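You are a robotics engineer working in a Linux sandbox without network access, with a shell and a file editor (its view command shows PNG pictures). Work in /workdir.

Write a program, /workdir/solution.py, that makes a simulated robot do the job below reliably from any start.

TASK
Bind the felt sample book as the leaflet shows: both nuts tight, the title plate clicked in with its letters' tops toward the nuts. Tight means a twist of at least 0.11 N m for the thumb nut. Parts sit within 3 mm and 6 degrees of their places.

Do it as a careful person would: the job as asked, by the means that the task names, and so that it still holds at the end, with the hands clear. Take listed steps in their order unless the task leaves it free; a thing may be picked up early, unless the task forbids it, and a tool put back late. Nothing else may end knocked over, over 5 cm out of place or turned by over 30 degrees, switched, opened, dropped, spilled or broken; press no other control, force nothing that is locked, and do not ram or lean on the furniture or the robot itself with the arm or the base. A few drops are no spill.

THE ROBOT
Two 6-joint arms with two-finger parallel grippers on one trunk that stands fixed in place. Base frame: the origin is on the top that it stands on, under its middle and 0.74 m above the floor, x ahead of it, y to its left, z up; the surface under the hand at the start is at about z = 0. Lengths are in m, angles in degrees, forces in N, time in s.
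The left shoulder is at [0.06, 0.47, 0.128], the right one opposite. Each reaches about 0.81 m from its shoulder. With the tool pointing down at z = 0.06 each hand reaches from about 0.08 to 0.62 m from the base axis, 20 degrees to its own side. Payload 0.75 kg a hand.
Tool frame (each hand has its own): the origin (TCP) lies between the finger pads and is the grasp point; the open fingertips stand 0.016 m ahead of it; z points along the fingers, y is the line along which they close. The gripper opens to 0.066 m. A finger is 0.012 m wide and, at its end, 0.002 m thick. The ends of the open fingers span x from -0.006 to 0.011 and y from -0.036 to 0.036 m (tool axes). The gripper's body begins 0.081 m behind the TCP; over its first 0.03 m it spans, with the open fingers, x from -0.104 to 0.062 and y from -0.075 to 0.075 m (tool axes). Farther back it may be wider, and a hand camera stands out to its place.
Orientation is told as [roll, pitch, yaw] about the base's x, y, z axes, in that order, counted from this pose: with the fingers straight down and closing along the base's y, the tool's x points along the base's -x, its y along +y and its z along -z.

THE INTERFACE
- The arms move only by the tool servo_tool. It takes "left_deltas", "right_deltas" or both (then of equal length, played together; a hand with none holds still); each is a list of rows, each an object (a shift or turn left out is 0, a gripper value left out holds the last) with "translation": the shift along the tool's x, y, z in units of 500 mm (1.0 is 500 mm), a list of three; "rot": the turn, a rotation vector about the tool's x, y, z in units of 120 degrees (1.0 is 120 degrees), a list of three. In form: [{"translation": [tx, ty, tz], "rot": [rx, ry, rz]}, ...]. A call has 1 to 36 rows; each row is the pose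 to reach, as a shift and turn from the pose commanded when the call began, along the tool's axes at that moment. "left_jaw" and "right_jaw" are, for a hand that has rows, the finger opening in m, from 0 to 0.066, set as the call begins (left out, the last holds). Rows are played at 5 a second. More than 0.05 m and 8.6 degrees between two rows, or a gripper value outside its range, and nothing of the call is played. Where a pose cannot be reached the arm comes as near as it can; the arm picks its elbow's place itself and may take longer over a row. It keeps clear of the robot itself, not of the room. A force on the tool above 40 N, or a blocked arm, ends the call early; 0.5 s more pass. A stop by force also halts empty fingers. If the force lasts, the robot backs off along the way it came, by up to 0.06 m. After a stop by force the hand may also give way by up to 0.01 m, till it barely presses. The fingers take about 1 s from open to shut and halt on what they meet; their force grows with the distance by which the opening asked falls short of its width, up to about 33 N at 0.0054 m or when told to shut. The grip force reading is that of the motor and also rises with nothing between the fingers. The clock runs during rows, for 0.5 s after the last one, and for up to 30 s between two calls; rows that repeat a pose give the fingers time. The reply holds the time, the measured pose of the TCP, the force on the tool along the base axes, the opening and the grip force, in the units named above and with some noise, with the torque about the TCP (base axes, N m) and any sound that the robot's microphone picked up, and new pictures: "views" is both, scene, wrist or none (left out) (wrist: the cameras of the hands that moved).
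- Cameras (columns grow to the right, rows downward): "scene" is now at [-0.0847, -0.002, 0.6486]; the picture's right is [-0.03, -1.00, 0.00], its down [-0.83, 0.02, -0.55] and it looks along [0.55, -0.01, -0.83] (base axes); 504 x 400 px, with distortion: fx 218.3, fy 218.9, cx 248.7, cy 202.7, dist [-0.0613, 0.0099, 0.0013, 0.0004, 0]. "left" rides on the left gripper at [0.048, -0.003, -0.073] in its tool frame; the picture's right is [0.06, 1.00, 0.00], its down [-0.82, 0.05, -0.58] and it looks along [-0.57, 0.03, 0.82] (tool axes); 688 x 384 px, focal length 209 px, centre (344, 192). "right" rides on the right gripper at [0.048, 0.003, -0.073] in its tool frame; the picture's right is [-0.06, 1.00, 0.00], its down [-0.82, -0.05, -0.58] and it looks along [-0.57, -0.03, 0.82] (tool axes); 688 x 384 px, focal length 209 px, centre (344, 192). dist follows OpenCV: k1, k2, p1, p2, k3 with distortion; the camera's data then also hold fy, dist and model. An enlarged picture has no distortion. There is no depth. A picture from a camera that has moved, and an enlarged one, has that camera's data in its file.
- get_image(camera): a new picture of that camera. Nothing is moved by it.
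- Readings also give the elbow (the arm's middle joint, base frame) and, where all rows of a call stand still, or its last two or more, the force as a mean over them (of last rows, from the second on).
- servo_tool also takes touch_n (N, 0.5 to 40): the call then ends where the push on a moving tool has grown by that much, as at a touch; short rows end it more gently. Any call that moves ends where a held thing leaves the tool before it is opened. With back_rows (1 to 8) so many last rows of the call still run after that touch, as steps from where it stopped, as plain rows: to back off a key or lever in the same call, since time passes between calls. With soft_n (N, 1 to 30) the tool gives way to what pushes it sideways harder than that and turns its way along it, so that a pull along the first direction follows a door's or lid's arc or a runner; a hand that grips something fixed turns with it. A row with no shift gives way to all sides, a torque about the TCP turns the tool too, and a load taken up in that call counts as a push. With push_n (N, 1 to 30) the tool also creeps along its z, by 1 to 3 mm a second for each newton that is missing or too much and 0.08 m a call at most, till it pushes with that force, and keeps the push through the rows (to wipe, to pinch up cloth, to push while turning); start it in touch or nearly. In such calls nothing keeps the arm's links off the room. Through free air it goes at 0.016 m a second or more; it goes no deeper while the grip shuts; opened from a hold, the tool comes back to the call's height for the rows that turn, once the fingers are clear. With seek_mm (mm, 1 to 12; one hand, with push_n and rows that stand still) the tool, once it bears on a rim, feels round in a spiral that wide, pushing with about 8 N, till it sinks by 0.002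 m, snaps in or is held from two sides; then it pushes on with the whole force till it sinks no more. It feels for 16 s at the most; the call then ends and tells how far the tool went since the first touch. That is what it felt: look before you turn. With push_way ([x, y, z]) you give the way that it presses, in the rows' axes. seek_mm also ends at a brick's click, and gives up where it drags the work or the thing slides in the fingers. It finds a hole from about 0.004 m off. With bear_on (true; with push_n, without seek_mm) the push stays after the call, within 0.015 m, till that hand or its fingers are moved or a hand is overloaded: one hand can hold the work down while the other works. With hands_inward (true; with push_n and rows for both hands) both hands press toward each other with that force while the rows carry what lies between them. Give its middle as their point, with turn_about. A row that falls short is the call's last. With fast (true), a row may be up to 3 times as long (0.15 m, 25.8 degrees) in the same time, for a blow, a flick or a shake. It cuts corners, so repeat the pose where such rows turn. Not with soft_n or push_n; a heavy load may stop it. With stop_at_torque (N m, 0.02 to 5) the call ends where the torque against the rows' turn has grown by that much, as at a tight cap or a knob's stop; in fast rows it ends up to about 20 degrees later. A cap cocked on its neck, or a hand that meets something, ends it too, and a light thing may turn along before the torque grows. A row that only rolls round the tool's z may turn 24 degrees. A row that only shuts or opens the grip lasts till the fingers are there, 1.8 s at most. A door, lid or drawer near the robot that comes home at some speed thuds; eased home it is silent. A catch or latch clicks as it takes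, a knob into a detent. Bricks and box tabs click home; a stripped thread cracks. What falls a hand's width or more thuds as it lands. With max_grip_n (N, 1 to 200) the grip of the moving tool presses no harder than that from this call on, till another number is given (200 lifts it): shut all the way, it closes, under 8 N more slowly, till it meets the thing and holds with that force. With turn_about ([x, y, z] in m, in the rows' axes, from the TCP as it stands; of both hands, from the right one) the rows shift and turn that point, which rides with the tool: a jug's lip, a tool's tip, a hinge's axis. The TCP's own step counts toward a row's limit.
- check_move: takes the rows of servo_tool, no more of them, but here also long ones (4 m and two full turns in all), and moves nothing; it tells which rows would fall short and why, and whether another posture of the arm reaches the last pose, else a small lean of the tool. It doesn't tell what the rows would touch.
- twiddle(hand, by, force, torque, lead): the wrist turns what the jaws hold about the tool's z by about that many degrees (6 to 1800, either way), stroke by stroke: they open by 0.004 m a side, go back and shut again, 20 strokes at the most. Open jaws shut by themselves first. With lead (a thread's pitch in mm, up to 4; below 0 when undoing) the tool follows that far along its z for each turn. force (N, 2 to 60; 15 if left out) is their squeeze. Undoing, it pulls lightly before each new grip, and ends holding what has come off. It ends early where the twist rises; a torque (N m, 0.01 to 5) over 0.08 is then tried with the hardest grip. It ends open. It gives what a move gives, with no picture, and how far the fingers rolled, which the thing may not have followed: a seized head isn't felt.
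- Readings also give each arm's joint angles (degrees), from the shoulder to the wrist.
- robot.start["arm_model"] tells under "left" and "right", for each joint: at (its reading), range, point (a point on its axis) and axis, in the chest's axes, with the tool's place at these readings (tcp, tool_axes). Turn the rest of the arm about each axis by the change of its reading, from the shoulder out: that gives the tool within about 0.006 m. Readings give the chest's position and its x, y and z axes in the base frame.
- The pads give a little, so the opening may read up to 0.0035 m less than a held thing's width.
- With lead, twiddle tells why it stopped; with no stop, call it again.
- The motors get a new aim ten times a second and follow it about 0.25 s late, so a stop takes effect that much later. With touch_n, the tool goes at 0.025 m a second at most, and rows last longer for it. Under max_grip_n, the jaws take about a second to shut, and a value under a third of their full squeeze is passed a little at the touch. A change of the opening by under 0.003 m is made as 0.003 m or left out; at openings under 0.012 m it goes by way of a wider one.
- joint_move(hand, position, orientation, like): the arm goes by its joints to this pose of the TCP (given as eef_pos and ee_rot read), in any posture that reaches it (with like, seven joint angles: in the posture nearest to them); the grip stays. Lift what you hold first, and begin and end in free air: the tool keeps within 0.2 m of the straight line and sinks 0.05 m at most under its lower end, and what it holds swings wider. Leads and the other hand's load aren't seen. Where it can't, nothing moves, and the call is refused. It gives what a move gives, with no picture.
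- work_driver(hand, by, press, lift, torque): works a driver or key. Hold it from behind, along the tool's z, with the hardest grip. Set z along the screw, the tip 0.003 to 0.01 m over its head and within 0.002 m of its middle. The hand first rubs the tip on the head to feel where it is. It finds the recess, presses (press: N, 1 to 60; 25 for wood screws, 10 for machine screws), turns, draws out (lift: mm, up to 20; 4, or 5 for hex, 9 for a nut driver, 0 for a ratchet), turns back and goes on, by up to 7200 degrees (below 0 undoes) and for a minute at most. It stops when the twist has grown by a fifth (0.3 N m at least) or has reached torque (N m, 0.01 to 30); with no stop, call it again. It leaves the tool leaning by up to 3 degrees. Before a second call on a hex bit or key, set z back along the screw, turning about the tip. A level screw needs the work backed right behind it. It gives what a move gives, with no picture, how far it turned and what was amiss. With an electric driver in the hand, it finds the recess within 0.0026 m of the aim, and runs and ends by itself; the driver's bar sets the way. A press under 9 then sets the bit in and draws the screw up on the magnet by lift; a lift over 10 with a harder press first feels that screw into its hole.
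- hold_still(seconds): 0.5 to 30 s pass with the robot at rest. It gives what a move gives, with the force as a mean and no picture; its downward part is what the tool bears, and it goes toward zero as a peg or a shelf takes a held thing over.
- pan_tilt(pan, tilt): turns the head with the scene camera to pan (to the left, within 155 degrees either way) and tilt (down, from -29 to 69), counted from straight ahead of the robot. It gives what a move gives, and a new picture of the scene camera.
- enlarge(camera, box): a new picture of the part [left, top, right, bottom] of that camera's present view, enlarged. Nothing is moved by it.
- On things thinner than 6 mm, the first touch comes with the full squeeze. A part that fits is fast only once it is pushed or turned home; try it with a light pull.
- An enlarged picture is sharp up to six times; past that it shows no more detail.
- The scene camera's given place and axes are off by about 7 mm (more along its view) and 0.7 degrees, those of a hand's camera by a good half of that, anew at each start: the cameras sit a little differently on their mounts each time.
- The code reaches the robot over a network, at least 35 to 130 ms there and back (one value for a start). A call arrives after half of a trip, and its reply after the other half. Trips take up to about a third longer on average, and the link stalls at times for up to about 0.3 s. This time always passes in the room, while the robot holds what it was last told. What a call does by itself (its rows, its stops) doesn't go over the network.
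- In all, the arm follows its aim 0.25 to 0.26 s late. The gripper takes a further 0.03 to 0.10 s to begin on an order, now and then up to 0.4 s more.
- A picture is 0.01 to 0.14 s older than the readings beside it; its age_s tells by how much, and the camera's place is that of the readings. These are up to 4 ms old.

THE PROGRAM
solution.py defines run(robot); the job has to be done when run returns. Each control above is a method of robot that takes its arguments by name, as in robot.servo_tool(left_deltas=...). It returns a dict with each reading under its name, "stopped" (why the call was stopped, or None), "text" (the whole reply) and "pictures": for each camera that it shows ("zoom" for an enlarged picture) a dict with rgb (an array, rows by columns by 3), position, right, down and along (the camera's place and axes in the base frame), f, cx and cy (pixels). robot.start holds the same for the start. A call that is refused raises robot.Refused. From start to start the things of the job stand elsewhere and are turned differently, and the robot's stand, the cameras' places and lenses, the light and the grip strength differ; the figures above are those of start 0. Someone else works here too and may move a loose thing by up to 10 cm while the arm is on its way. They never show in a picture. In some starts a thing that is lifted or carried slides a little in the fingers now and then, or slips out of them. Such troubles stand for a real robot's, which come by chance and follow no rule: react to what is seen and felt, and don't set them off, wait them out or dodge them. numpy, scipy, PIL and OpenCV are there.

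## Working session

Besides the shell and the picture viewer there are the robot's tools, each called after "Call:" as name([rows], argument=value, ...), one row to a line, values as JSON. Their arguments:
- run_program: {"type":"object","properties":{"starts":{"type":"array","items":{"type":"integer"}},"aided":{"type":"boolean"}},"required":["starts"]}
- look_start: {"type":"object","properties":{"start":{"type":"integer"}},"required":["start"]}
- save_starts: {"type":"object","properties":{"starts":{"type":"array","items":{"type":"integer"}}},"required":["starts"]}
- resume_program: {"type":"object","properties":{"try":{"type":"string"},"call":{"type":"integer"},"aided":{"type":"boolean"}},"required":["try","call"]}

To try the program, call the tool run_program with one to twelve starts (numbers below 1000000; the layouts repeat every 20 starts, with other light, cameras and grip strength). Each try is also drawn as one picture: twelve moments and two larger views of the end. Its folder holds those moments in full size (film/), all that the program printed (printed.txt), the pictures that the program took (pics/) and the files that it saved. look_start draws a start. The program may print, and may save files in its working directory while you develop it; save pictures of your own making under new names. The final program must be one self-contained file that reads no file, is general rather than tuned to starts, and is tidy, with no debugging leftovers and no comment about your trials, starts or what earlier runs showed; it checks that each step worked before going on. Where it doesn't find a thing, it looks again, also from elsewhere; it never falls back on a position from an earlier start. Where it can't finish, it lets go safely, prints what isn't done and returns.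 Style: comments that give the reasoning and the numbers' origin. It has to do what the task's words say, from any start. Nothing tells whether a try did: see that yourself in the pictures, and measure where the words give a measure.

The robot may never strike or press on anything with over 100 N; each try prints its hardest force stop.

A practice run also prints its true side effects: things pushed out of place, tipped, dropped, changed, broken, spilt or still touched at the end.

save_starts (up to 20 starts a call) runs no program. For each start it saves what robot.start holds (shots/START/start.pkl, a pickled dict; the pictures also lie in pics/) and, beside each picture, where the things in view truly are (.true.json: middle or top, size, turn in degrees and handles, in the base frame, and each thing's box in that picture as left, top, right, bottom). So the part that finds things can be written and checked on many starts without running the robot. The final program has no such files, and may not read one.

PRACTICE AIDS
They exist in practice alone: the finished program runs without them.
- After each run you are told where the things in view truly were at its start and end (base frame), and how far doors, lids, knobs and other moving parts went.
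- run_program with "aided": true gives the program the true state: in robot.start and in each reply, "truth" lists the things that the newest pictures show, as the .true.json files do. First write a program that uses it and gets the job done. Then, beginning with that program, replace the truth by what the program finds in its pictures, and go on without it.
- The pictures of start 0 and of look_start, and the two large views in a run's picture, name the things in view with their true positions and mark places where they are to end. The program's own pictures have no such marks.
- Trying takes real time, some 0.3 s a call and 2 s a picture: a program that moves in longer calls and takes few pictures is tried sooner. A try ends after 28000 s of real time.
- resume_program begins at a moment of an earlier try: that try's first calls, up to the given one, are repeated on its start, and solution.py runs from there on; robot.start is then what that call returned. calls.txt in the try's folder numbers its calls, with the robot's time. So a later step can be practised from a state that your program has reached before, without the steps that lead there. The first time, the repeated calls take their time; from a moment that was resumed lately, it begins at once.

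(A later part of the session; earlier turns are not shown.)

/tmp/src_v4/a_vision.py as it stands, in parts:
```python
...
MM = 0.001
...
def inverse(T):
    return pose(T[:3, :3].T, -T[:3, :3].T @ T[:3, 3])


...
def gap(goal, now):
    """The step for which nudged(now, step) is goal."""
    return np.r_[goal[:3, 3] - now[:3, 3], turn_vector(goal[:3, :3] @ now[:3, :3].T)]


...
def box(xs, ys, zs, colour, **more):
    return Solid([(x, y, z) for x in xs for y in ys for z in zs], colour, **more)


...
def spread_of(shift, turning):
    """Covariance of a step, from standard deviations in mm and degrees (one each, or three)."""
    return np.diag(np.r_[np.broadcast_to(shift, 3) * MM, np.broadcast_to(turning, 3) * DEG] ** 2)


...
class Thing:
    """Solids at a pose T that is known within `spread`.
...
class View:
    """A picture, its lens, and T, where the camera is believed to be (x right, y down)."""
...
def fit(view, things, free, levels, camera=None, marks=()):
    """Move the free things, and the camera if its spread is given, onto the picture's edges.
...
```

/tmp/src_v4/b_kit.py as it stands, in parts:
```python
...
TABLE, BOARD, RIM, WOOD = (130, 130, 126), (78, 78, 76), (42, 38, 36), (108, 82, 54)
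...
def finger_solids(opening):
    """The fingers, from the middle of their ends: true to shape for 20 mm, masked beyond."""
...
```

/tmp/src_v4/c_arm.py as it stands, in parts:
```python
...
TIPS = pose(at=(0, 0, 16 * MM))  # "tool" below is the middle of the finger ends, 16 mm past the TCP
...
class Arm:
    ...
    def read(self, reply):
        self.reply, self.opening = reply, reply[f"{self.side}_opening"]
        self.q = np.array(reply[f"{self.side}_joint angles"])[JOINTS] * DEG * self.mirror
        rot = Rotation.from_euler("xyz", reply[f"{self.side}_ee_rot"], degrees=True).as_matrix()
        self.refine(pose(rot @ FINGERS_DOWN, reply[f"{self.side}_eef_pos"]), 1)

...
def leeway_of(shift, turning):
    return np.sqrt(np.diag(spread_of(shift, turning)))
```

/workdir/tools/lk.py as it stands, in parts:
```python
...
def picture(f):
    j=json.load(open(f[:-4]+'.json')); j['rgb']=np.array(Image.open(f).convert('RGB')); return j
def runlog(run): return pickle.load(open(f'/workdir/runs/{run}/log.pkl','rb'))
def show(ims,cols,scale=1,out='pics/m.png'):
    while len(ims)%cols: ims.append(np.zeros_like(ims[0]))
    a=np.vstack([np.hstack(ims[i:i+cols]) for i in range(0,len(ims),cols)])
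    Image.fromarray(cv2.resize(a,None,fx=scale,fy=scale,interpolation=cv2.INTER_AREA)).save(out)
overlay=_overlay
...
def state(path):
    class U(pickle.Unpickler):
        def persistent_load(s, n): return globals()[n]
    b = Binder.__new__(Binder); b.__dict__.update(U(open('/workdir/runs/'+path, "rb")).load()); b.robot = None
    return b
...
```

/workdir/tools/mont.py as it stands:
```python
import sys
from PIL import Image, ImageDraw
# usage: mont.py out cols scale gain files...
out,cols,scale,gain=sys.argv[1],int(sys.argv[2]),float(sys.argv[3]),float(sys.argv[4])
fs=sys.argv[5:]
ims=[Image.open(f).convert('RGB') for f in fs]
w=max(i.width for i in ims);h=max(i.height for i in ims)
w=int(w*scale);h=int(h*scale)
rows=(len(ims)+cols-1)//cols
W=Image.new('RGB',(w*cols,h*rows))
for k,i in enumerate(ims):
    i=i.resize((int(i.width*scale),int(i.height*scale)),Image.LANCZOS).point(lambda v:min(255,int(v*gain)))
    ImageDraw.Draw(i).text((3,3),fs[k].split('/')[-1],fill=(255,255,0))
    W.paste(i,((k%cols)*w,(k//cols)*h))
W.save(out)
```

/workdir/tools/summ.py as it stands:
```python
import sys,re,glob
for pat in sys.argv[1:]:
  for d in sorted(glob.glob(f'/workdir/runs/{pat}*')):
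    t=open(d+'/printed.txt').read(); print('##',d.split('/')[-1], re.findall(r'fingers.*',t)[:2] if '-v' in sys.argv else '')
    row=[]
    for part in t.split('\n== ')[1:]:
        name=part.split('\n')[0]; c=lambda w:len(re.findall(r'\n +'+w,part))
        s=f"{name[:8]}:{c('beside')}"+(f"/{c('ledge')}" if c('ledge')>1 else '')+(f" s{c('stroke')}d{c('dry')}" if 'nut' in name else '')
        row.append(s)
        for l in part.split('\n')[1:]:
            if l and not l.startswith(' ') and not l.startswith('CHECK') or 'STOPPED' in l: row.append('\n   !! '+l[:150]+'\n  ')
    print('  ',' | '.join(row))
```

Call:
run_program(starts=[23,25,27,28,31,32])

```text
start 23: the program ran to its end; ended at 1005 s after 790 calls; force stops 0; side effects: none; picture: runs/035_start23/film.png
truly, at the start (base frame, m): green sample leaf middle [0.275, 0.164, 0.022], turned -90.0 degrees; spacer strip middle [0.275, 0.325, 0.022], turned -90.0 degrees; blue sample leaf middle [0.455, -0.186, 0.022], turned -90.0 degrees; spacer strip middle [0.365, 0.325, 0.022], turned -90.0 degrees; red sample leaf middle [0.455, 0.164, 0.022], turned -90.0 degrees; spacer strip middle [0.455, 0.325, 0.022], turned -90.0 degrees; yellow sample leaf middle [0.275, -0.186, 0.022], turned -90.0 degrees; spacer strip middle [0.275, -0.345, 0.022], turned -90.0 degrees; pink sample leaf middle [0.365, 0.164, 0.022], turned -90.0 degrees; spacer strip middle [0.365, -0.345, 0.022], turned -90.0 degrees; front cover middle [0.365, -0.181, 0.023], turned -90.0 degrees; thumb nut middle [0.49, 0.051, 0.019], turned 110.0 degrees; thumb nut middle [0.377, -0.03, 0.019], turned -80.0 degrees; title plate middle [0.465, -0.01, 0.023], turned -90.0 degrees; back cover middle [0.305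, -0.01, 0.033], turned -90.0 degrees; sample book kit board middle [0.365, -0.01, 0.01], turned -90.0 degrees
truly, at the end (base frame, m): green sample leaf middle [0.304, -0.011, 0.019], turned -90.0 degrees; blue sample leaf middle [0.304, -0.011, 0.024], turned -90.0 degrees; red sample leaf middle [0.304, -0.01, 0.029], turned -90.0 degrees; yellow sample leaf middle [0.305, -0.011, 0.034], turned -90.0 degrees; pink sample leaf middle [0.305, -0.011, 0.039], turned -90.0 degrees; front cover middle [0.305, -0.005, 0.044], turned -90.0 degrees; thumb nut middle [0.323, 0.03, 0.051], turned 41.0 degrees; thumb nut middle [0.322, -0.05, 0.051], turned -156.0 degrees; title plate middle [0.296, -0.005, 0.048], turned -90.0 degrees; back cover middle [0.305, -0.01, 0.033], turned -91.0 degrees; sample book kit board middle [0.365, -0.01, 0.01], turned -90.0 degrees
 398 back cover:0/0 thumb nut:0/0 thumb nut:21/29
   stroke nut -8.1 miss [-0.27 -0.87  1.55] went [ 0.1   0.32 -0.59] 0.0169 [-0.    0.07  0.04  0.01  0.03  0.05  0.03  0.02  0.03  0.02  0.01 -0.  ]
  look 97 call 720 left blur 0.3 met 0.96 of 396 back cover:0/0 thumb nut:0/0 thumb nut:20/30
   stroke nut -8.3 miss [-0.59  0.18  1.47] went [ 0.14  1.88 -0.74] 0.0156 [ 0.    0.02  0.02  0.04  0.    0.    0.01 -0.01  0.04]
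  look 98 call 734 left blur 0.3 met 0.96 of 350 back cover:0/0 thumb nut:0/0 thumb nut:17/29
   stroke nut -8.3 miss [0.92 0.58 0.9 ] went [ 1.78  0.95 -1.2 ] 0.0156 [0.02 0.02 0.02 0.05 0.02 0.01 0.04 0.07 0.11 0.11 0.11 0.16]
  look 99 call 751 left blur 0.3 met 0.97 of 397 back cover:0/0 thumb nut:0/0 thumb nut:22/30
   stroke nut -9.5 miss [-1.17  0.44  0.64] went [ 0.2   0.11 -0.09] 0.0159 [0.22 0.28]
  look 100 call 758 left blur 0.5 met 0.98 of 376 back cover:0/0 thumb nut:0/4 thumb nut:19/23
CHECKPOINT 758 thumb nut
== title plate
  look 101 call 761 right blur 2.6 met 0.91 of 309 back cover:0/0 thumb nut:0/0 thumb nut:0/0
  ink 0.4249648 1.1771086
  look 102 call 763 right blur 0.9 met 0.93 of 208 back cover:0/0 thumb nut:0/0 thumb nut:0/0
  shut 0.0187 [   1.06    2.28    7.19 1000.  ]
  look 103 call 771 right blur 1.0 met 0.92 of 327 back cover:0/0 title plate:34/35 thumb nut:32/40 thumb nut:0/0
   back moved [ 0.07  0.19 -0.01 -0.    0.   -0.13] grip [ 0.37 -0.95 -1.35 -0.36  0.48 -0.02]
   beside [-0.11 -0.19 20.17 -0.46  0.33  0.38] [-0.4, -0.9, -1.5]
   aligned [-0.25 -0.14  3.3  -0.03  0.12  0.09] [0.0, -1.3, -0.6]
   engaged [ 0.1  -0.19  0.72 -0.3   0.2  -0.2 ] [-2.8, -4.2, -0.1]
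  look 104 call 774 right blur 0.6 met 0.77 of 345 back cover:0/0 title plate:26/38 thumb nut:33/51 thumb nut:0/0
   back moved [ 0.11  0.16 -0.02 -0.    0.01 -0.04] grip [-0.91 -0.21 -0.4  -0.16  2.    0.02]
   seen [ 0.02  0.06  1.31 -2.31  0.36 -0.2 ] [-2.8, -4.2, -0.1]
  look 105 call 777 right blur 0.7 met 0.92 of 412 back cover:0/0 thumb nut:33/38 thumb nut:2/2
  lies True 0.87 [-0.19 -0.04  0.27 -0.01 -0.12 -0.03]
  press 6 [ 0.4   0.58  0.38 -0.14 -0.25  0.02] [-2.5, -4.8, 10.9] None
  press 10 [ 0.28  0.26  0.25 -0.2  -0.24  0.02] [0.7, 1.7, 18.0] None
  press 14 [ 0.48  0.05 -0.75 -0.23 -0.24  0.01] [2.4, 4.3, 23.9] snap
  look 106 call 789 right blur 1.5 met 0.92 of 542 back cover:0/1 thumb nut:35/54 thumb nut:17/25
  lies True 0.80 [-0.06 -0.02  0.44 -0.02 -0.1  -0.19]
CHECKPOINT 789 title plate
The book is bound.
real 1253 cpu 50

start 25: the program ran to its end; ended at 1011 s after 830 calls; force stops 0; side effects: none; picture: runs/035_start25/film.png
truly, at the start (base frame, m): green sample leaf middle [0.275, 0.164, 0.022], turned -90.0 degrees; spacer strip middle [0.275, 0.325, 0.022], turned -90.0 degrees; blue sample leaf middle [0.455, -0.186, 0.022], turned -90.0 degrees; spacer strip middle [0.365, 0.325, 0.022], turned -90.0 degrees; red sample leaf middle [0.455, 0.164, 0.022], turned -90.0 degrees; spacer strip middle [0.455, 0.325, 0.022], turned -90.0 degrees; yellow sample leaf middle [0.275, -0.186, 0.022], turned -90.0 degrees; spacer strip middle [0.275, -0.345, 0.022], turned -90.0 degrees; pink sample leaf middle [0.365, 0.164, 0.022], turned -90.0 degrees; spacer strip middle [0.365, -0.345, 0.022], turned -90.0 degrees; front cover middle [0.365, -0.181, 0.023], turned -90.0 degrees; thumb nut middle [0.383, 0.006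, 0.019], turned 89.0 degrees; thumb nut middle [0.465, -0.081, 0.019], turned 46.0 degrees; title plate middle [0.465, -0.01, 0.023], turned -90.0 degrees; back cover middle [0.305, -0.01, 0.033], turned -90.0 degrees; sample book kit board middle [0.365, -0.01, 0.01], turned -90.0 degrees
truly, at the end (base frame, m): green sample leaf middle [0.305, -0.01, 0.019], turned -90.0 degrees; blue sample leaf middle [0.306, -0.01, 0.024], turned -89.0 degrees; red sample leaf middle [0.306, -0.01, 0.029], turned -90.0 degrees; yellow sample leaf middle [0.306, -0.01, 0.034], turned -90.0 degrees; pink sample leaf middle [0.305, -0.01, 0.039], turned -90.0 degrees; front cover middle [0.305, -0.005, 0.044], turned -90.0 degrees; thumb nut middle [0.323, 0.031, 0.051], turned 64.0 degrees; thumb nut middle [0.323, -0.049, 0.051], turned 11.0 degrees; title plate middle [0.296, -0.005, 0.048], turned -90.0 degrees; back cover middle [0.305, -0.009, 0.033], turned -90.0 degrees; sample book kit board middle [0.365, -0.01, 0.01], turned -90.0 degrees
 349 back cover:0/0 thumb nut:0/0 thumb nut:19/26
   stroke nut -9.0 miss [ 1.17 -0.18  0.44] went [ 1.3   0.88 -0.21] 0.0157 [0.14 0.03 0.07 0.26 0.34]
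  look 114 call 787 left blur 0.6 met 0.94 of 417 back cover:22/24 thumb nut:27/39 thumb nut:17/23
CHECKPOINT 787 thumb nut
== title plate
  look 115 call 790 right blur 2.8 met 0.93 of 304 back cover:0/0 thumb nut:0/0 thumb nut:0/0
  ink 0.42341197 1.1893927
  look 116 call 792 right blur 0.9 met 0.89 of 238 back cover:0/0 thumb nut:0/0 thumb nut:0/0
  shut 0.0188 [   1.06    4.05    5.62 1000.  ]
  look 117 call 802 right blur 1.0 met 0.88 of 376 back cover:0/0 title plate:42/46 thumb nut:34/48 thumb nut:0/0
   back moved [ 0.29  0.19 -0.02  0.    0.01 -0.1 ] grip [-0.21 -1.37 -0.75 -0.32  0.64  0.3 ]
   beside [-0.66 -0.3  19.9  -0.81  0.34  0.09] [0.1, -0.2, -1.9]
   aligned [ 0.35 -0.4   3.64 -0.23 -0.14 -0.26] [-1.9, -2.8, -1.5]
   engaged [ 0.8  -0.05  0.35 -0.35 -0.01 -0.47] [-0.2, -1.8, -0.3]
  look 118 call 808 right blur 0.7 met 0.73 of 375 back cover:0/0 title plate:28/47 thumb nut:37/57 thumb nut:0/0
   back moved [ 0.92  0.42 -0.04 -0.    0.02  0.52] grip [ 0.25 -0.5  -1.86 -0.69  1.84 -0.34]
   seen [ 0.2  -1.47  2.35 -2.11  0.49 -0.44] [-0.2, -1.8, -0.3]
  look 119 call 811 right blur 0.6 met 0.83 of 375 back cover:0/0 title plate:42/44 thumb nut:36/46 thumb nut:0/0
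   back moved [-0.17 -0.13 -0.02 -0.    0.01  0.22] grip [-0.2   0.49  1.75  0.64 -1.75  0.42]
   beside [-1.71  2.16 18.95  2.01 -0.57 -0.63] [2.1, 4.2, -0.4]
   aligned [ 0.15  0.23  2.41 -0.3   0.05 -0.05] [1.4, 2.4, -0.2]
   engaged [ 0.13 -0.01  0.33 -0.41  0.32 -0.14] [-0.2, 0.8, -0.1]
  look 120 call 816 right blur 0.5 met 0.74 of 399 back cover:0/0 title plate:26/47 thumb nut:38/59 thumb nut:0/0
   back moved [ 0.15  0.09 -0.02 -0.    0.02 -0.09] grip [-0.64 -0.14  0.24  0.62  0.39  0.26]
   seen [-0.4   0.14  0.72 -0.76 -0.17 -0.49] [-0.2, 0.8, -0.1]
  look 121 call 819 right blur 0.7 met 0.88 of 484 back cover:0/0 thumb nut:34/45 thumb nut:2/3
  lies False 0.89 [-0.33 -0.02  0.2  -0.01 -0.12  0.02]
  press 6 [-0.03  1.03  0.62  0.56 -0.21 -0.21] [1.8, 5.0, 15.0] None
  press 10 [-0.22  1.03  0.12  0.55 -0.21 -0.15] [0.4, 2.5, 18.4] None
  press 14 [-0.13  0.51 -0.88  0.47 -0.18 -0.11] [1.0, 4.0, 25.8] snap
  look 122 call 829 right blur 1.4 met 0.88 of 583 back cover:1/1 thumb nut:40/56 thumb nut:17/26
  lies True 0.83 [-0.17  0.46  0.43 -0.01 -0.08 -0.05]
CHECKPOINT 829 title plate
The book is bound.
real 1344 cpu 51

start 27: the program ran to its end; ended at 15 s after 10 calls; force stops 0; side effects: none; picture: runs/035_start27/film.png
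truly, at the start (base frame, m): green sample leaf middle [0.275, 0.164, 0.022], turned -90.0 degrees; spacer strip middle [0.275, 0.325, 0.022], turned -90.0 degrees; blue sample leaf middle [0.455, -0.186, 0.022], turned -90.0 degrees; spacer strip middle [0.365, 0.325, 0.022], turned -90.0 degrees; red sample leaf middle [0.455, 0.164, 0.022], turned -90.0 degrees; spacer strip middle [0.455, 0.325, 0.022], turned -90.0 degrees; yellow sample leaf middle [0.275, -0.186, 0.022], turned -90.0 degrees; spacer strip middle [0.275, -0.345, 0.022], turned -90.0 degrees; pink sample leaf middle [0.365, 0.164, 0.022], turned -90.0 degrees; spacer strip middle [0.365, -0.345, 0.022], turned -90.0 degrees; front cover middle [0.365, -0.181, 0.023], turned -90.0 degrees; thumb nut middle [0.449, 0.06, 0.019], turned -132.0 degrees; thumb nut middle [0.4, 0.072, 0.019], turned -149.0 degrees; title plate middle [0.465, -0.01, 0.023], turned -90.0 degrees; back cover middle [0.305, -0.01, 0.033], turned -90.0 degrees; sample book kit board middle [0.365, -0.01, 0.01], turned -90.0 degrees
truly, at the end (base frame, m): green sample leaf middle [0.275, 0.164, 0.022], turned -90.0 degrees; spacer strip middle [0.275, 0.325, 0.022], turned -90.0 degrees; blue sample leaf middle [0.455, -0.186, 0.022], turned -90.0 degrees; spacer strip middle [0.365, 0.325, 0.022], turned -90.0 degrees; red sample leaf middle [0.455, 0.164, 0.022], turned -90.0 degrees; spacer strip middle [0.455, 0.325, 0.022], turned -90.0 degrees; yellow sample leaf middle [0.275, -0.186, 0.022], turned -90.0 degrees; spacer strip middle [0.275, -0.345, 0.022], turned -90.0 degrees; pink sample leaf middle [0.365, 0.164, 0.022], turned -90.0 degrees; spacer strip middle [0.365, -0.345, 0.022], turned -90.0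 degrees; front cover middle [0.365, -0.181, 0.023], turned -90.0 degrees; thumb nut middle [0.449, 0.06, 0.019], turned -132.0 degrees; thumb nut middle [0.4, 0.072, 0.019], turned -149.0 degrees; title plate middle [0.465, -0.01, 0.023], turned -90.0 degrees; back cover middle [0.305, -0.01, 0.033], turned -90.0 degrees; sample book kit board middle [0.365, -0.01, 0.01], turned -90.0 degrees
board [ 0.37 -0.03  0.  ] [0. 0. 0.] 0.6692751
fingers 0.32051282051282054 [ 43.96  -1.53 -87.1 ]
fingers 0.32051282051282054 [ 44.43  -1.86 -88.23]
fingers 0.525 [ 42.04  -0.28 -82.3 ]
Stopped: the left camera does not show its fingers. Not done: the whole book
real 10 cpu 2

start 28: the program ran to its end; ended at 1996 s after 1621 calls; force stops 0; side effects: none; picture: runs/035_start28/film.png
truly, at the start (base frame, m): green sample leaf middle [0.275, 0.164, 0.022], turned -90.0 degrees; spacer strip middle [0.275, 0.325, 0.022], turned -90.0 degrees; blue sample leaf middle [0.455, -0.186, 0.022], turned -90.0 degrees; spacer strip middle [0.365, 0.325, 0.022], turned -90.0 degrees; red sample leaf middle [0.455, 0.164, 0.022], turned -90.0 degrees; spacer strip middle [0.455, 0.325, 0.022], turned -90.0 degrees; yellow sample leaf middle [0.275, -0.186, 0.022], turned -90.0 degrees; spacer strip middle [0.275, -0.345, 0.022], turned -90.0 degrees; pink sample leaf middle [0.365, 0.164, 0.022], turned -90.0 degrees; spacer strip middle [0.365, -0.345, 0.022], turned -90.0 degrees; front cover middle [0.365, -0.181, 0.023], turned -90.0 degrees; thumb nut middle [0.485, 0.068, 0.019], turned 78.0 degrees; thumb nut middle [0.43, -0.072, 0.019], turned -56.0 degrees; title plate middle [0.465, -0.01, 0.023], turned -90.0 degrees; back cover middle [0.305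, -0.01, 0.033], turned -90.0 degrees; sample book kit board middle [0.365, -0.01, 0.01], turned -90.0 degrees
truly, at the end (base frame, m): green sample leaf middle [0.305, -0.009, 0.019], turned -90.0 degrees; blue sample leaf middle [0.305, -0.008, 0.024], turned -90.0 degrees; red sample leaf middle [0.305, -0.009, 0.029], turned -90.0 degrees; yellow sample leaf middle [0.305, -0.009, 0.034], turned -90.0 degrees; pink sample leaf middle [0.305, -0.009, 0.039], turned -90.0 degrees; front cover middle [0.306, -0.003, 0.044], turned -90.0 degrees; thumb nut middle [0.323, 0.033, 0.051], turned -2.0 degrees; thumb nut middle [0.323, -0.047, 0.051], turned -126.0 degrees; title plate middle [0.459, -0.012, 0.023], turned -92.0 degrees; back cover middle [0.305, -0.007, 0.033], turned -90.0 degrees; sample book kit board middle [0.366, -0.008, 0.01], turned -90.0 degrees
-0.05] [-0.1, -2.5, 0.3]
   engaged [ 0.15 -0.04  3.76  0.11 -0.11 -0.04] [-2.8, -4.9, 6.2]
   engaged [-0.05 -0.35  3.95  0.03 -0.02 -0.07] [-1.9, -4.1, 2.3]
   engaged [ 0.17 -0.03  3.76  0.1  -0.14  0.11] [-2.1, -5.6, 6.3]
  look 168 call 1477 right blur 0.5 met 0.91 of 369 back cover:0/0 title plate:37/43 thumb nut:29/46 thumb nut:0/0
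   back moved [ 0.2  -0.06 -0.01  0.   -0.   -0.16] grip [0.52 0.29 0.32 0.29 1.72 0.34]
   beside [ 0.4  -0.46 17.9  -1.46 -0.59 -0.18] [1.4, 2.2, -0.1]
   aligned [ 0.83 -0.76  3.68  0.13  0.06  0.06] [-3.5, -6.2, 1.2]
   engaged [ 0.88 -0.66  3.56  0.15  0.27 -0.07] [-5.0, -10.1, 1.4]
   engaged [ 0.63 -0.68  3.26  0.15  0.33  0.32] [-2.3, -6.5, 4.8]
   engaged [ 0.51 -0.68  3.16  0.17  0.37  0.36] [-1.4, -4.6, 6.8]
  look 169 call 1509 right blur 0.5 met 0.88 of 356 back cover:0/0 title plate:39/42 thumb nut:28/47 thumb nut:0/0
   back moved [-0.59 -0.72  0.    0.    0.01 -0.24] grip [ 0.9   0.26 -2.09  0.25  1.73  0.26]
   beside [ 0.53  0.32 21.6  -1.42 -0.57 -0.17] [2.3, 2.3, -0.5]
   aligned [ 0.75  1.17  5.66  0.26  1.12 -0.19] [0.8, -2.6, 7.2]
   engaged [ 1.02  2.    5.54  0.4   1.16 -0.18] [-1.6, -3.7, 12.4]
   engaged [ 0.91  2.36  5.46  0.28  1.27 -0.13] [2.3, 0.8, 12.4]
   engaged [ 0.74  2.36  5.47  0.24  1.19 -0.06] [4.0, 4.0, 11.8]
  look 170 call 1541 right blur 0.5 met 0.86 of 348 back cover:0/0 title plate:33/42 thumb nut:29/47 thumb nut:0/0
   back moved [-0.6  -0.26  0.01 -0.02  0.02  0.07] grip [-0.66 -0.41  1.9   0.09  0.88 -0.03]
   beside [-0.36 -1.37 15.92 -1.35 -0.12 -0.14] [-2.0, -2.3, -0.5]
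   aligned [-0.26  0.17  4.    0.82  2.01  0.08] [1.5, -4.3, 10.1]
   engaged [-0.14  0.17  3.91  0.79  1.97 -0.04] [-1.5, -7.6, 10.3]
   engaged [-0.14  0.17  4.01  0.78  1.95  0.01] [-2.0, -9.5, 8.0]
   engaged [ 0.03  0.28  3.81  0.56  2.17 -0.15] [-4.9, -14.2, 12.3]
  look 171 call 1573 right blur 0.5 met 0.86 of 347 back cover:0/0 title plate:36/41 thumb nut:35/50 thumb nut:0/0
   back moved [ 0.07  0.04 -0.01 -0.01  0.   -0.02] grip [-0.23 -0.06  0.42 -0.26 -0.45  0.04]
   beside [ 0.04  1.01 15.87  0.25  0.46  0.03] [0.0, -0.5, 0.7]
   aligned [ 1.02 -0.02  3.33  0.03  0.03  0.09] [-1.8, -4.4, 3.5]
   engaged [1.05 0.18 2.92 0.02 0.29 0.1 ] [-2.1, -6.0, 9.9]
   engaged [1.04 0.2  2.92 0.09 0.26 0.08] [-2.9, -7.6, 8.4]
   engaged [1.17 0.29 3.01 0.03 0.23 0.06] [-3.7, -8.5, 6.3]
title plate: it does not go on
Stopped: the title plate could not be put in place. Not done: title plate
real 3102 cpu 89

start 31: the program ran to its end; ended at 2560 s after 1930 calls; force stops 0; side effects: none; picture: runs/035_start31/film.png
truly, at the start (base frame, m): green sample leaf middle [0.275, 0.214, 0.022], turned -90.0 degrees; spacer strip middle [0.275, 0.375, 0.022], turned -90.0 degrees; blue sample leaf middle [0.455, -0.136, 0.022], turned -90.0 degrees; spacer strip middle [0.365, 0.375, 0.022], turned -90.0 degrees; red sample leaf middle [0.455, 0.214, 0.022], turned -90.0 degrees; spacer strip middle [0.455, 0.375, 0.022], turned -90.0 degrees; yellow sample leaf middle [0.275, -0.136, 0.022], turned -90.0 degrees; spacer strip middle [0.275, -0.295, 0.022], turned -90.0 degrees; pink sample leaf middle [0.365, 0.214, 0.022], turned -90.0 degrees; spacer strip middle [0.365, -0.295, 0.022], turned -90.0 degrees; front cover middle [0.365,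 -0.131, 0.023], turned -90.0 degrees; thumb nut middle [0.386, -0.031, 0.019], turned 52.0 degrees; thumb nut middle [0.475, -0.044, 0.019], turned -7.0 degrees; title plate middle [0.465, 0.04, 0.023], turned -90.0 degrees; back cover middle [0.305, 0.04, 0.033], turned -90.0 degrees; sample book kit board middle [0.365, 0.04, 0.01], turned -90.0 degrees
truly, at the end (base frame, m): green sample leaf middle [0.306, 0.039, 0.019], turned -90.0 degrees; blue sample leaf middle [0.306, 0.039, 0.024], turned -89.0 degrees; red sample leaf middle [0.306, 0.04, 0.029], turned -90.0 degrees; yellow sample leaf middle [0.305, 0.04, 0.034], turned -90.0 degrees; pink sample leaf middle [0.306, 0.039, 0.039], turned -90.0 degrees; front cover middle [0.305, 0.046, 0.044], turned -90.0 degrees; thumb nut middle [0.324, 0.001, 0.052], turned -66.0 degrees; thumb nut middle [0.461, -0.042, 0.019], turned -22.0 degrees; title plate middle [0.465, 0.041, 0.023], turned -90.0 degrees; back cover middle [0.306, 0.041, 0.033], turned -90.0 degrees; sample book kit board middle [0.365, 0.04, 0.01], turned -90.0 degrees
de [ 7.17 12.87  6.59  0.62  0.18  0.19] [4.2, 7.2, -1.4]
   aligned [ 0.19  0.2   4.42  0.12  0.24 -1.93] [0.1, -0.3, -1.0]
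   engaged [ 0.71  0.48  4.13 -0.42 -0.6   1.35] [-0.8, -1.1, 3.0]
   engaged [ 0.95  0.6   4.13 -0.65 -0.99  3.01] [1.1, 1.4, 5.3]
   engaged [ 1.13  0.66  4.04 -0.73 -1.16  3.86] [-1.0, -1.4, 3.9]
  look 166 call 1798 right blur 0.4 met 0.76 of 348 back cover:4/7 thumb nut:21/22
   back moved [ 0.19  0.02  0.01  0.01 -0.01 -0.04] grip [ 0.1   0.07 -0.09 -0.25  0.07  0.06]
   beside [ 5.76 12.61  7.62  0.36  0.11  0.17] [2.4, 5.5, -0.6]
   aligned [-0.22  0.45  4.57  0.05  0.01 -0.15] [0.5, -0.8, -1.8]
   engaged [-0.08 -0.14  4.55 -0.76 -0.89  3.22] [-0.6, -1.3, 0.7]
   engaged [ 1.05  0.61  4.26 -0.56 -0.74  2.34] [-2.6, -3.1, 0.0]
   engaged [ 1.64  2.1   4.19 -0.34 -1.16  3.28] [1.3, 3.1, 6.2]
  look 167 call 1830 right blur 0.4 met 0.76 of 352 back cover:5/10 thumb nut:21/22
   back moved [-0.11 -0.03  0.01  0.   -0.02 -0.  ] grip [-0.04  0.04  0.01 -0.33 -0.12  0.06]
   beside [ 6.26 11.26  7.47  0.28  0.15  0.17] [1.3, 1.3, -2.8]
   aligned [ 0.35 -0.3   4.61 -0.29 -0.38  0.94] [1.1, 2.6, 0.2]
   engaged [ 0.91 -0.1   4.32 -1.11 -1.79  5.68] [0.2, 3.2, 3.7]
   engaged [ 1.08  0.01  4.54 -1.47 -2.19  8.08] [-0.2, -0.6, 2.3]
   engaged [ 1.25  0.35  4.56 -1.66 -2.55  9.7 ] [0.4, -0.3, 5.2]
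  look 168 call 1862 right blur 0.4 met 0.76 of 346 back cover:4/8 thumb nut:22/23
   back moved [ 0.06  0.08  0.01  0.01 -0.01  0.01] grip [ 0.11 -0.01 -0.18  0.03  0.06 -0.01]
   beside [ 5.37 11.69  8.52 -0.16  0.03  0.07] [2.9, 6.9, -0.8]
   aligned [ 0.76 -0.25  4.43 -0.39 -0.3   0.54] [0.1, -0.9, 0.0]
   engaged [ 1.23  0.25  4.44 -0.96 -1.19  4.11] [-0.8, -3.0, 4.4]
   engaged [ 1.07  0.45  4.36 -0.99 -1.23  4.91] [-0.2, -0.8, 3.5]
   engaged [ 1.26  0.65  4.25 -1.25 -1.21  5.28] [0.2, -0.5, 5.6]
  look 169 call 1894 right blur 0.3 met 0.76 of 361 back cover:6/13 thumb nut:22/23
   back moved [-0.08 -0.1   0.01  0.02 -0.01 -0.03] grip [-0.26  0.05  0.22 -0.37 -0.9   0.04]
   beside [ 6.97 12.04  6.16  0.88 -0.14  0.  ] [5.1, 8.3, -0.3]
   aligned [-0.58  0.52  4.28 -0.01  0.28 -1.52] [0.3, 0.3, -0.3]
   engaged [-0.06  0.43  4.28 -0.7  -0.79  2.34] [-1.4, -1.4, 3.0]
   engaged [ 0.1   0.51  4.29 -1.08 -1.42  4.56] [-0.6, -1.7, 4.3]
   engaged [ 0.42  0.43  4.4  -1.35 -1.68  6.11] [-0.6, 0.5, 4.5]
thumb nut: it does not go on
Stopped: the thumb nut could not be put in place. Not done: thumb nut, thumb nut, title plate
real 3185 cpu 137

start 32: the program ran to its end; ended at 15 s after 10 calls; force stops 0; side effects: none; picture: runs/035_start32/film.png
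truly, at the start (base frame, m): green sample leaf middle [0.275, 0.164, 0.022], turned -90.0 degrees; spacer strip middle [0.275, 0.325, 0.022], turned -90.0 degrees; blue sample leaf middle [0.455, -0.186, 0.022], turned -90.0 degrees; spacer strip middle [0.365, 0.325, 0.022], turned -90.0 degrees; red sample leaf middle [0.455, 0.164, 0.022], turned -90.0 degrees; spacer strip middle [0.455, 0.325, 0.022], turned -90.0 degrees; yellow sample leaf middle [0.275, -0.186, 0.022], turned -90.0 degrees; spacer strip middle [0.275, -0.345, 0.022], turned -90.0 degrees; pink sample leaf middle [0.365, 0.164, 0.022], turned -90.0 degrees; spacer strip middle [0.365, -0.345, 0.022], turned -90.0 degrees; front cover middle [0.365, -0.181, 0.023], turned -90.0 degrees; thumb nut middle [0.477, -0.079, 0.019], turned 68.0 degrees; thumb nut middle [0.437, 0.047, 0.019], turned 71.0 degrees; title plate middle [0.465, -0.01, 0.023], turned -90.0 degrees; back cover middle [0.305, -0.01, 0.033], turned -90.0 degrees; sample book kit board middle [0.365, -0.01, 0.01], turned -90.0 degrees
truly, at the end (base frame, m): green sample leaf middle [0.275, 0.164, 0.022], turned -90.0 degrees; spacer strip middle [0.275, 0.325, 0.022], turned -90.0 degrees; blue sample leaf middle [0.455, -0.186, 0.022], turned -90.0 degrees; spacer strip middle [0.365, 0.325, 0.022], turned -90.0 degrees; red sample leaf middle [0.455, 0.164, 0.022], turned -90.0 degrees; spacer strip middle [0.455, 0.325, 0.022], turned -90.0 degrees; yellow sample leaf middle [0.275, -0.186, 0.022], turned -90.0 degrees; spacer strip middle [0.275, -0.345, 0.022], turned -90.0 degrees; pink sample leaf middle [0.365, 0.164, 0.022], turned -90.0 degrees; spacer strip middle [0.365, -0.345, 0.022], turned -90.0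 degrees; front cover middle [0.365, -0.181, 0.023], turned -90.0 degrees; thumb nut middle [0.477, -0.079, 0.019], turned 68.0 degrees; thumb nut middle [0.437, 0.047, 0.019], turned 71.0 degrees; title plate middle [0.465, -0.01, 0.023], turned -90.0 degrees; back cover middle [0.305, -0.01, 0.033], turned -90.0 degrees; sample book kit board middle [0.365, -0.01, 0.01], turned -90.0 degrees
board [ 0.36 -0.01  0.  ] [0. 0. 0.] 0.71145314
fingers 0.2222222222222222 [ 51.24  -8.12 -86.96]
fingers 0.2222222222222222 [ 51.22  -8.12 -86.97]
fingers 0.2222222222222222 [ 51.23  -8.12 -86.96]
Stopped: the left camera does not show its fingers. Not done: the whole book
real 10 cpu 2
```

```bash
cd /workdir; python tools/summ.py 035; grep -h fingers runs/035*/printed.txt | grep -v missed| grep -v "not in"; ls runs/035_start27/pics runs/035_start32/pics; python tools/mont.py pics/m.png 3 0.75 1.6 runs/035_start27/pics/*zoom*.png runs/035_start32/pics/*zoom*.png
```

```text
## 035_start23 
   green le:1 | spacer 1:1 | blue lea:1 | spacer 2:1 | red leaf:1 | spacer 3:1 | yellow l:1 | spacer 4:1 | pink lea:1 | spacer 5:2/7 | 
   !! spacer 5: it catches on the posts
   | front co:1 | thumb nu:1 s10d0 | thumb nu:1 s9d1 | title pl:1 | 
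   !! The book is bound.
   | 
   !! real 1253 cpu 50
  
## 035_start25 
   green le:1 | spacer 1:1 | blue lea:1 | spacer 2:1 | red leaf:1/2 | spacer 3:2 | yellow l:1 | spacer 4:3 | pink lea:1/3 | spacer 5:3/5 | front co:1 | thumb nu:1 s9d0 | thumb nu:1 s11d8 | title pl:2 | 
   !! The book is bound.
   | 
   !! real 1344 cpu 51
  
## 035_start27 
   
## 035_start28 
   green le:2/7 | 
   !! green leaf: it catches on the posts
   | spacer 1:2 | blue lea:1 | spacer 2:1 | red leaf:2 | spacer 3:1 | yellow l:1 | spacer 4:1 | pink lea:2 | 
   !!   STOPPED 386 servo_tool stopped in row 5 (left hand): the held thing left the tool; the commanded pose is now the measured one
   | 
   !! pink leaf: stopped in row 5 (left hand): the held thing left the tool; the commanded pose is now the measured one
   | spacer 5:1 | front co:1 | thumb nu:1 s10d2 | thumb nu:1 s10d0 | title pl:26 | 
   !! title plate: it does not go on
   | 
   !! title plate: it does not go on
   | 
   !! title plate: it is not in the fingers as it should be
   | 
   !! title plate: it does not go on
   | 
   !! title plate: it is not in the fingers as it should be
   | 
   !! title plate: it does not go on
   | 
   !! Stopped: the title plate could not be put in place. Not done: title plate
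   | 
   !! real 3102 cpu 89
  
## 035_start31 
   green le:1 | spacer 1:1 | blue lea:1 | spacer 2:1 | red leaf:1 | spacer 3:1 | yellow l:1 | spacer 4:1 | pink lea:1 | spacer 5:1/2 | front co:13 | 
   !!   STOPPED 290 servo_tool stopped in row 11 (right hand): the held thing left the tool; the commanded pose is now the measured one
   | 
   !! front cover: stopped in row 11 (right hand): the held thing left the tool; the commanded pose is now the measured one
   | 
   !! front cover: no grip reaches it
   | 
   !! front cover: it does not go on
   | 
   !! front cover: it does not go on
   | thumb nu:31 s10d14 | 
   !! thumb nut: it does not get tight
   | 
   !! thumb nut: it does not go on
   | 
   !! thumb nut: it does not go on
   | 
   !! thumb nut: it does not go on
   | 
   !! thumb nut: it does not go on
   | 
   !! thumb nut: it does not go on
   | 
   !! Stopped: the thumb nut could not be put in place. Not done: thumb nut, thumb nut, title plate
   | 
   !! real 3185 cpu 137
  
## 035_start32 
   
fingers 1.0 [ 47.09  -5.12 -90.06]
fingers 1.0 [ 46.9    3.47 -96.46]
fingers 1.0 [ 48.8   -0.47 -96.72]
fingers 1.0 [ 48.48   1.98 -86.33]
fingers 0.32051282051282054 [ 43.96  -1.53 -87.1 ]
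fingers 0.32051282051282054 [ 44.43  -1.86 -88.23]
fingers 0.525 [ 42.04  -0.28 -82.3 ]
Stopped: the left camera does not show its fingers. Not done: the whole book
fingers 0.9125 [ 48.82  -2.47 -89.99]
fingers 0.95 [ 49.5    1.38 -91.95]
fingers 0.9615384615384616 [ 52.28  -3.46 -95.54]
fingers 0.9625 [ 53.78  -0.44 -88.35]
fingers 0.2222222222222222 [ 51.24  -8.12 -86.96]
fingers 0.2222222222222222 [ 51.22  -8.12 -86.97]
fingers 0.2222222222222222 [ 51.23  -8.12 -86.96]
Stopped: the left camera does not show its fingers. Not done: the whole book
runs/035_start27/pics:
000_left.json
000_left.png
000_right.json
000_right.png
000_scene.json
000_scene.png
008_zoom.json
008_zoom.png
010_zoom.json
010_zoom.png
012_zoom.json
012_zoom.png

runs/035_start32/pics:
000_left.json
000_left.png
000_right.json
000_right.png
000_scene.json
000_scene.png
008_zoom.json
008_zoom.png
010_zoom.json
010_zoom.png
012_zoom.json
012_zoom.png
```

View /workdir/pics/m.png

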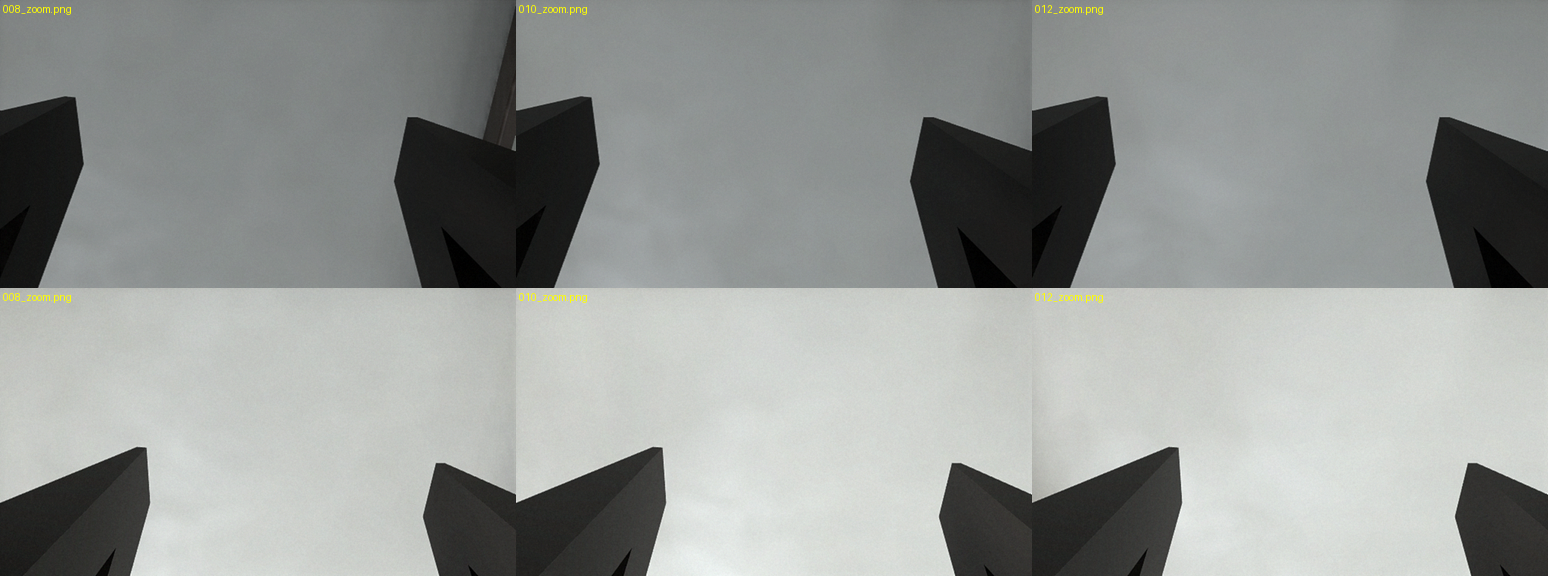

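```bash
cd /workdir; cat > /tmp/f1.py <<'E'
exec(open('/workdir/tools/lk.py').read())
np.set_printoptions(suppress=True,precision=2,linewidth=200)
eyes={}
b=state('034_start15/state0293.pkl')
for a in b.arms: eyes[a.side]=inverse(TIPS)@a.mount; print(eyes[a.side][:3,3]/MM)
behind = Thing("table", [box((-300, 300), (-300, 300), (100, 110), TABLE, edges=False)], np.eye(4))
ims=[]
for run in ('035_start27','035_start32'):
    L=runlog(run); op=[r['left_opening'] for n,k,r in L['log'] if n=='servo_tool'][-1]; print(op)
    pic=picture(f'runs/{run}/pics/010_zoom.png')
    for levels in ([(5,14)],[(8,14)],[(8,14),(4,8),(2,4),(1,4),(1,3)]):
        view=View(pic,eyes['left'])
        fingers = Thing("fingers", finger_solids(op), np.eye(4), spread_of(3, 0.25))
        edges,_=fit(view,[fingers,behind],[fingers],levels)
        print(run,levels,edges.met.mean(),len(edges.met),gap(fingers.T,np.eye(4))/leeway_of(1,1))
        ims.append(overlay(view,edges,S=1))
show(ims,3,0.75)
E
python /tmp/f1.py
```

```text
[ 47.42  -2.98 -89.98]
[ 47.99   2.73 -89.04]
0.045
035_start27 [(5, 14)] 0.5277777777777778 36 [ 2.13 -0.81 -0.86 -0.02  0.    0.03]
035_start27 [(8, 14)] 0.5454545454545454 22 [ 1.64 -0.47  0.2  -0.   -0.    0.  ]
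035_start27 [(8, 14), (4, 8), (2, 4), (1, 4), (1, 3)] 0.31645569620253167 79 [ 2.91 -1.15 -2.61 -0.01 -0.11  0.07]
0.045
035_start32 [(5, 14)] 0.2222222222222222 36 [-1.76  5.1  -2.79 -0.01  0.    0.  ]
035_start32 [(8, 14)] 0.2727272727272727 22 [-0.72  5.25 -1.77 -0.    0.   -0.  ]
035_start32 [(8, 14), (4, 8), (2, 4), (1, 4), (1, 3)] 1.0 78 [-6.22  5.1  -3.07 -0.08 -0.18  0.03]
```

View /workdir/pics/m.png

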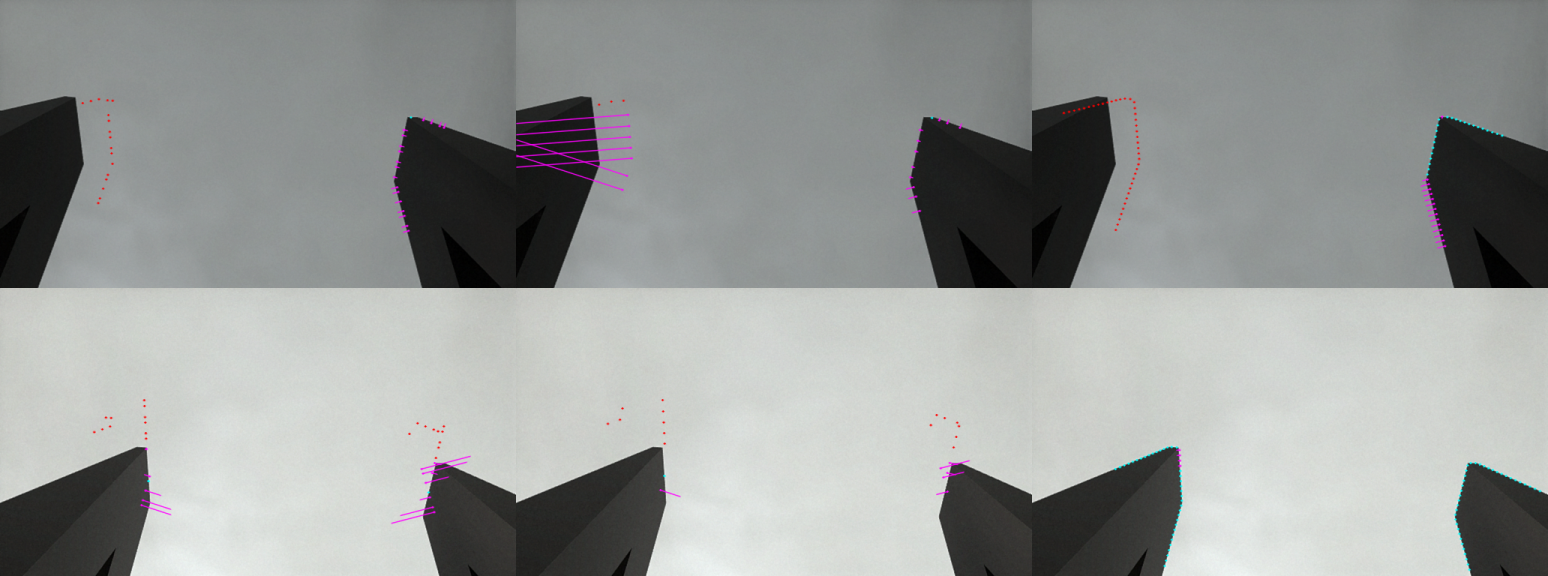

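```bash
cd /workdir; awk '/== title plate/{p=1} p' runs/035_start28/printed.txt | cut -c1-150 | head -50
```

```text
== title plate
  look 109 call 847 right blur 2.8 met 0.96 of 300 back cover:0/0 thumb nut:0/0 thumb nut:0/0
  ink 0.41030884 1.2090453
  look 110 call 849 right blur 0.9 met 0.92 of 229 back cover:0/1 thumb nut:0/0 thumb nut:0/0
  shut 0.0187 [  -0.53    3.39    5.73 1000.  ]
  look 111 call 864 right blur 1.0 met 0.86 of 345 back cover:0/0 title plate:27/41 thumb nut:30/45 thumb nut:0/0
   back moved [ 0.38  0.05 -0.04  0.02  0.   -0.31] grip [ 0.76  0.9  -1.56 -0.33  1.06  0.1 ]
   beside [-1.63 -1.91 19.42 -1.09  0.26  0.3 ] [-1.7, -3.5, -1.7]
   aligned [ 0.12  0.06  2.04 -0.08 -0.21  0.16] [-2.1, -4.0, -2.6]
   engaged [-0.02 -0.01  1.14 -0.24 -0.07 -0.07] [-2.2, -5.2, -0.2]
   engaged [-0.   -0.01  1.15 -0.28 -0.04 -0.31] [-1.0, -3.9, -0.4]
   engaged [ 0.4   0.15  1.85 -0.38  0.01 -0.41] [-2.1, -4.6, 0.9]
  look 112 call 872 right blur 0.6 met 0.86 of 346 back cover:0/0 title plate:29/40 thumb nut:33/46 thumb nut:0/0
   back moved [ 0.36  0.74 -0.04  0.01  0.01  0.36] grip [ 0.48  0.1  -1.19 -0.51  0.89 -0.02]
   beside [-2.18 -1.26 19.62 -1.05  0.43 -0.16] [-1.6, -1.8, -2.0]
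   aligned [ 0.77 -0.63  3.98  0.14  0.17 -0.03] [-0.1, -2.7, 1.6]
   engaged [ 0.72 -0.67  2.17  0.1   0.49 -0.18] [-3.3, -9.3, 5.4]
   engaged [ 0.52 -0.81  2.37  0.02  0.52  0.11] [-2.8, -8.2, 1.4]
   engaged [ 0.66 -0.67  2.06  0.09  0.69 -0.41] [0.4, -4.1, 6.2]
  look 113 call 904 right blur 0.5 met 0.91 of 362 back cover:0/0 title plate:37/41 thumb nut:34/42 thumb nut:0/0
   back moved [ 0.46  0.37 -0.03  0.    0.   -0.  ] grip [-0.28  0.37  0.89  0.08  0.08  0.37]
   beside [ 1.08  2.21 21.36  0.46 -0.52 -0.4 ] [-0.3, -1.5, -0.7]
   aligned [ 0.13 -0.62  3.05 -0.18  0.05 -0.09] [-3.4, -5.9, -1.5]
   engaged [ 0.05 -0.43  1.46 -0.2   0.22 -0.33] [-4.8, -10.8, 2.7]
   engaged [ 0.07 -0.46  1.46 -0.24  0.19 -0.31] [-5.5, -11.1, 0.9]
   engaged [ 0.07 -0.45  1.55 -0.25  0.19 -0.31] [-5.4, -9.5, 1.8]
  look 114 call 936 right blur 0.4 met 0.90 of 376 back cover:0/0 title plate:38/42 thumb nut:31/45 thumb nut:0/0
   back moved [ 0.2   0.08 -0.03  0.01 -0.    0.04] grip [-0.19 -0.09  0.64 -0.34 -0.3   0.11]
   beside [ 1.41  0.69 18.01 -0.    0.03  0.1 ] [-1.6, -2.7, -2.4]
   aligned [-0.22 -0.37  1.96 -0.08  0.01  0.24] [-1.3, -3.1, -0.9]
   engaged [ 0.02 -0.05  1.27 -0.08 -0.05 -0.05] [-3.0, -6.7, 3.9]
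   engaged [ 0.    0.05  1.37 -0.05 -0.04  0.02] [-1.8, -5.1, 2.5]
   engaged [-0.04 -0.21  1.48 -0.25 -0.08 -0.28] [-3.1, -4.2, 0.8]
  look 115 call 942 right blur 0.5 met 0.78 of 359 back cover:0/0 title plate:27/40 thumb nut:36/54 thumb nut:0/0
   back moved [ 0.17  0.23 -0.03  0.02  0.    0.04] grip [ 0.04 -0.33 -1.32 -0.12  1.   -0.29]
   seen [ 0.86 -1.18  2.63 -1.2  -0.24 -0.03] [-3.1, -4.2, 0.8]
  look 116 call 945 right blur 0.5 met 0.87 of 352 back cover:0/0 title plate:37/40 thumb nut:29/45 thumb nut:0/0
   back moved [ 0.19  0.04 -0.04 -0.    0.   -0.19] grip [ 0.17  0.34  0.73  0.32 -0.65  0.38]
   beside [-0.31 -1.84 16.64  0.82 -0.21 -0.5 ] [-1.5, -2.6, -1.9]
   aligned [ 0.06 -0.4   2.06 -0.38 -0.42  0.  ] [-2.0, -3.8, 2.4]
   engaged [-0.04 -0.49  2.05 -0.35 -0.44 -0.01] [-1.3, -2.3, 3.0]
   engaged [-0.11 -0.6   1.66 -0.35 -0.29 -0.04] [-3.8, -7.0, 4.4]
   engaged [-0.05 -0.44  1.36 -0.23 -0.47 -0.14] [-3.6, -6.3, 5.3]
  look 117 call 961 right blur 0.5 met 0.78 of 375 back cover:0/0 title plate:32/42 thumb nut:34/54 thumb nut:0/0
   back moved [ 0.02 -0.02 -0.02  0.01  0.01  0.16] grip [-0.03  0.   -0.61  0.22  0.28  0.04]
   seen [ 0.47 -1.01  1.94 -0.46 -0.85 -0.46] [-3.6, -6.3, 5.3]
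  look 118 call 964 right blur 0.5 met 0.90 of 366 back cover:0/0 title plate:36/41 thumb nut:33/42 thumb nut:0/0
   back moved [-0.12 -0.14 -0.01 -0.   -0.   -0.01] grip [ 0.2   0.16  0.21 -0.41  0.08 -0.2 ]
   beside [ 1.56  2.19 19.98  0.57 -0.57  0.37] [2.8, 4.4, 0.4]
   aligned [ 0.35 -0.02  2.27 -0.25 -0.42  0.03] [-1.2, -1.0, -0.6]
```

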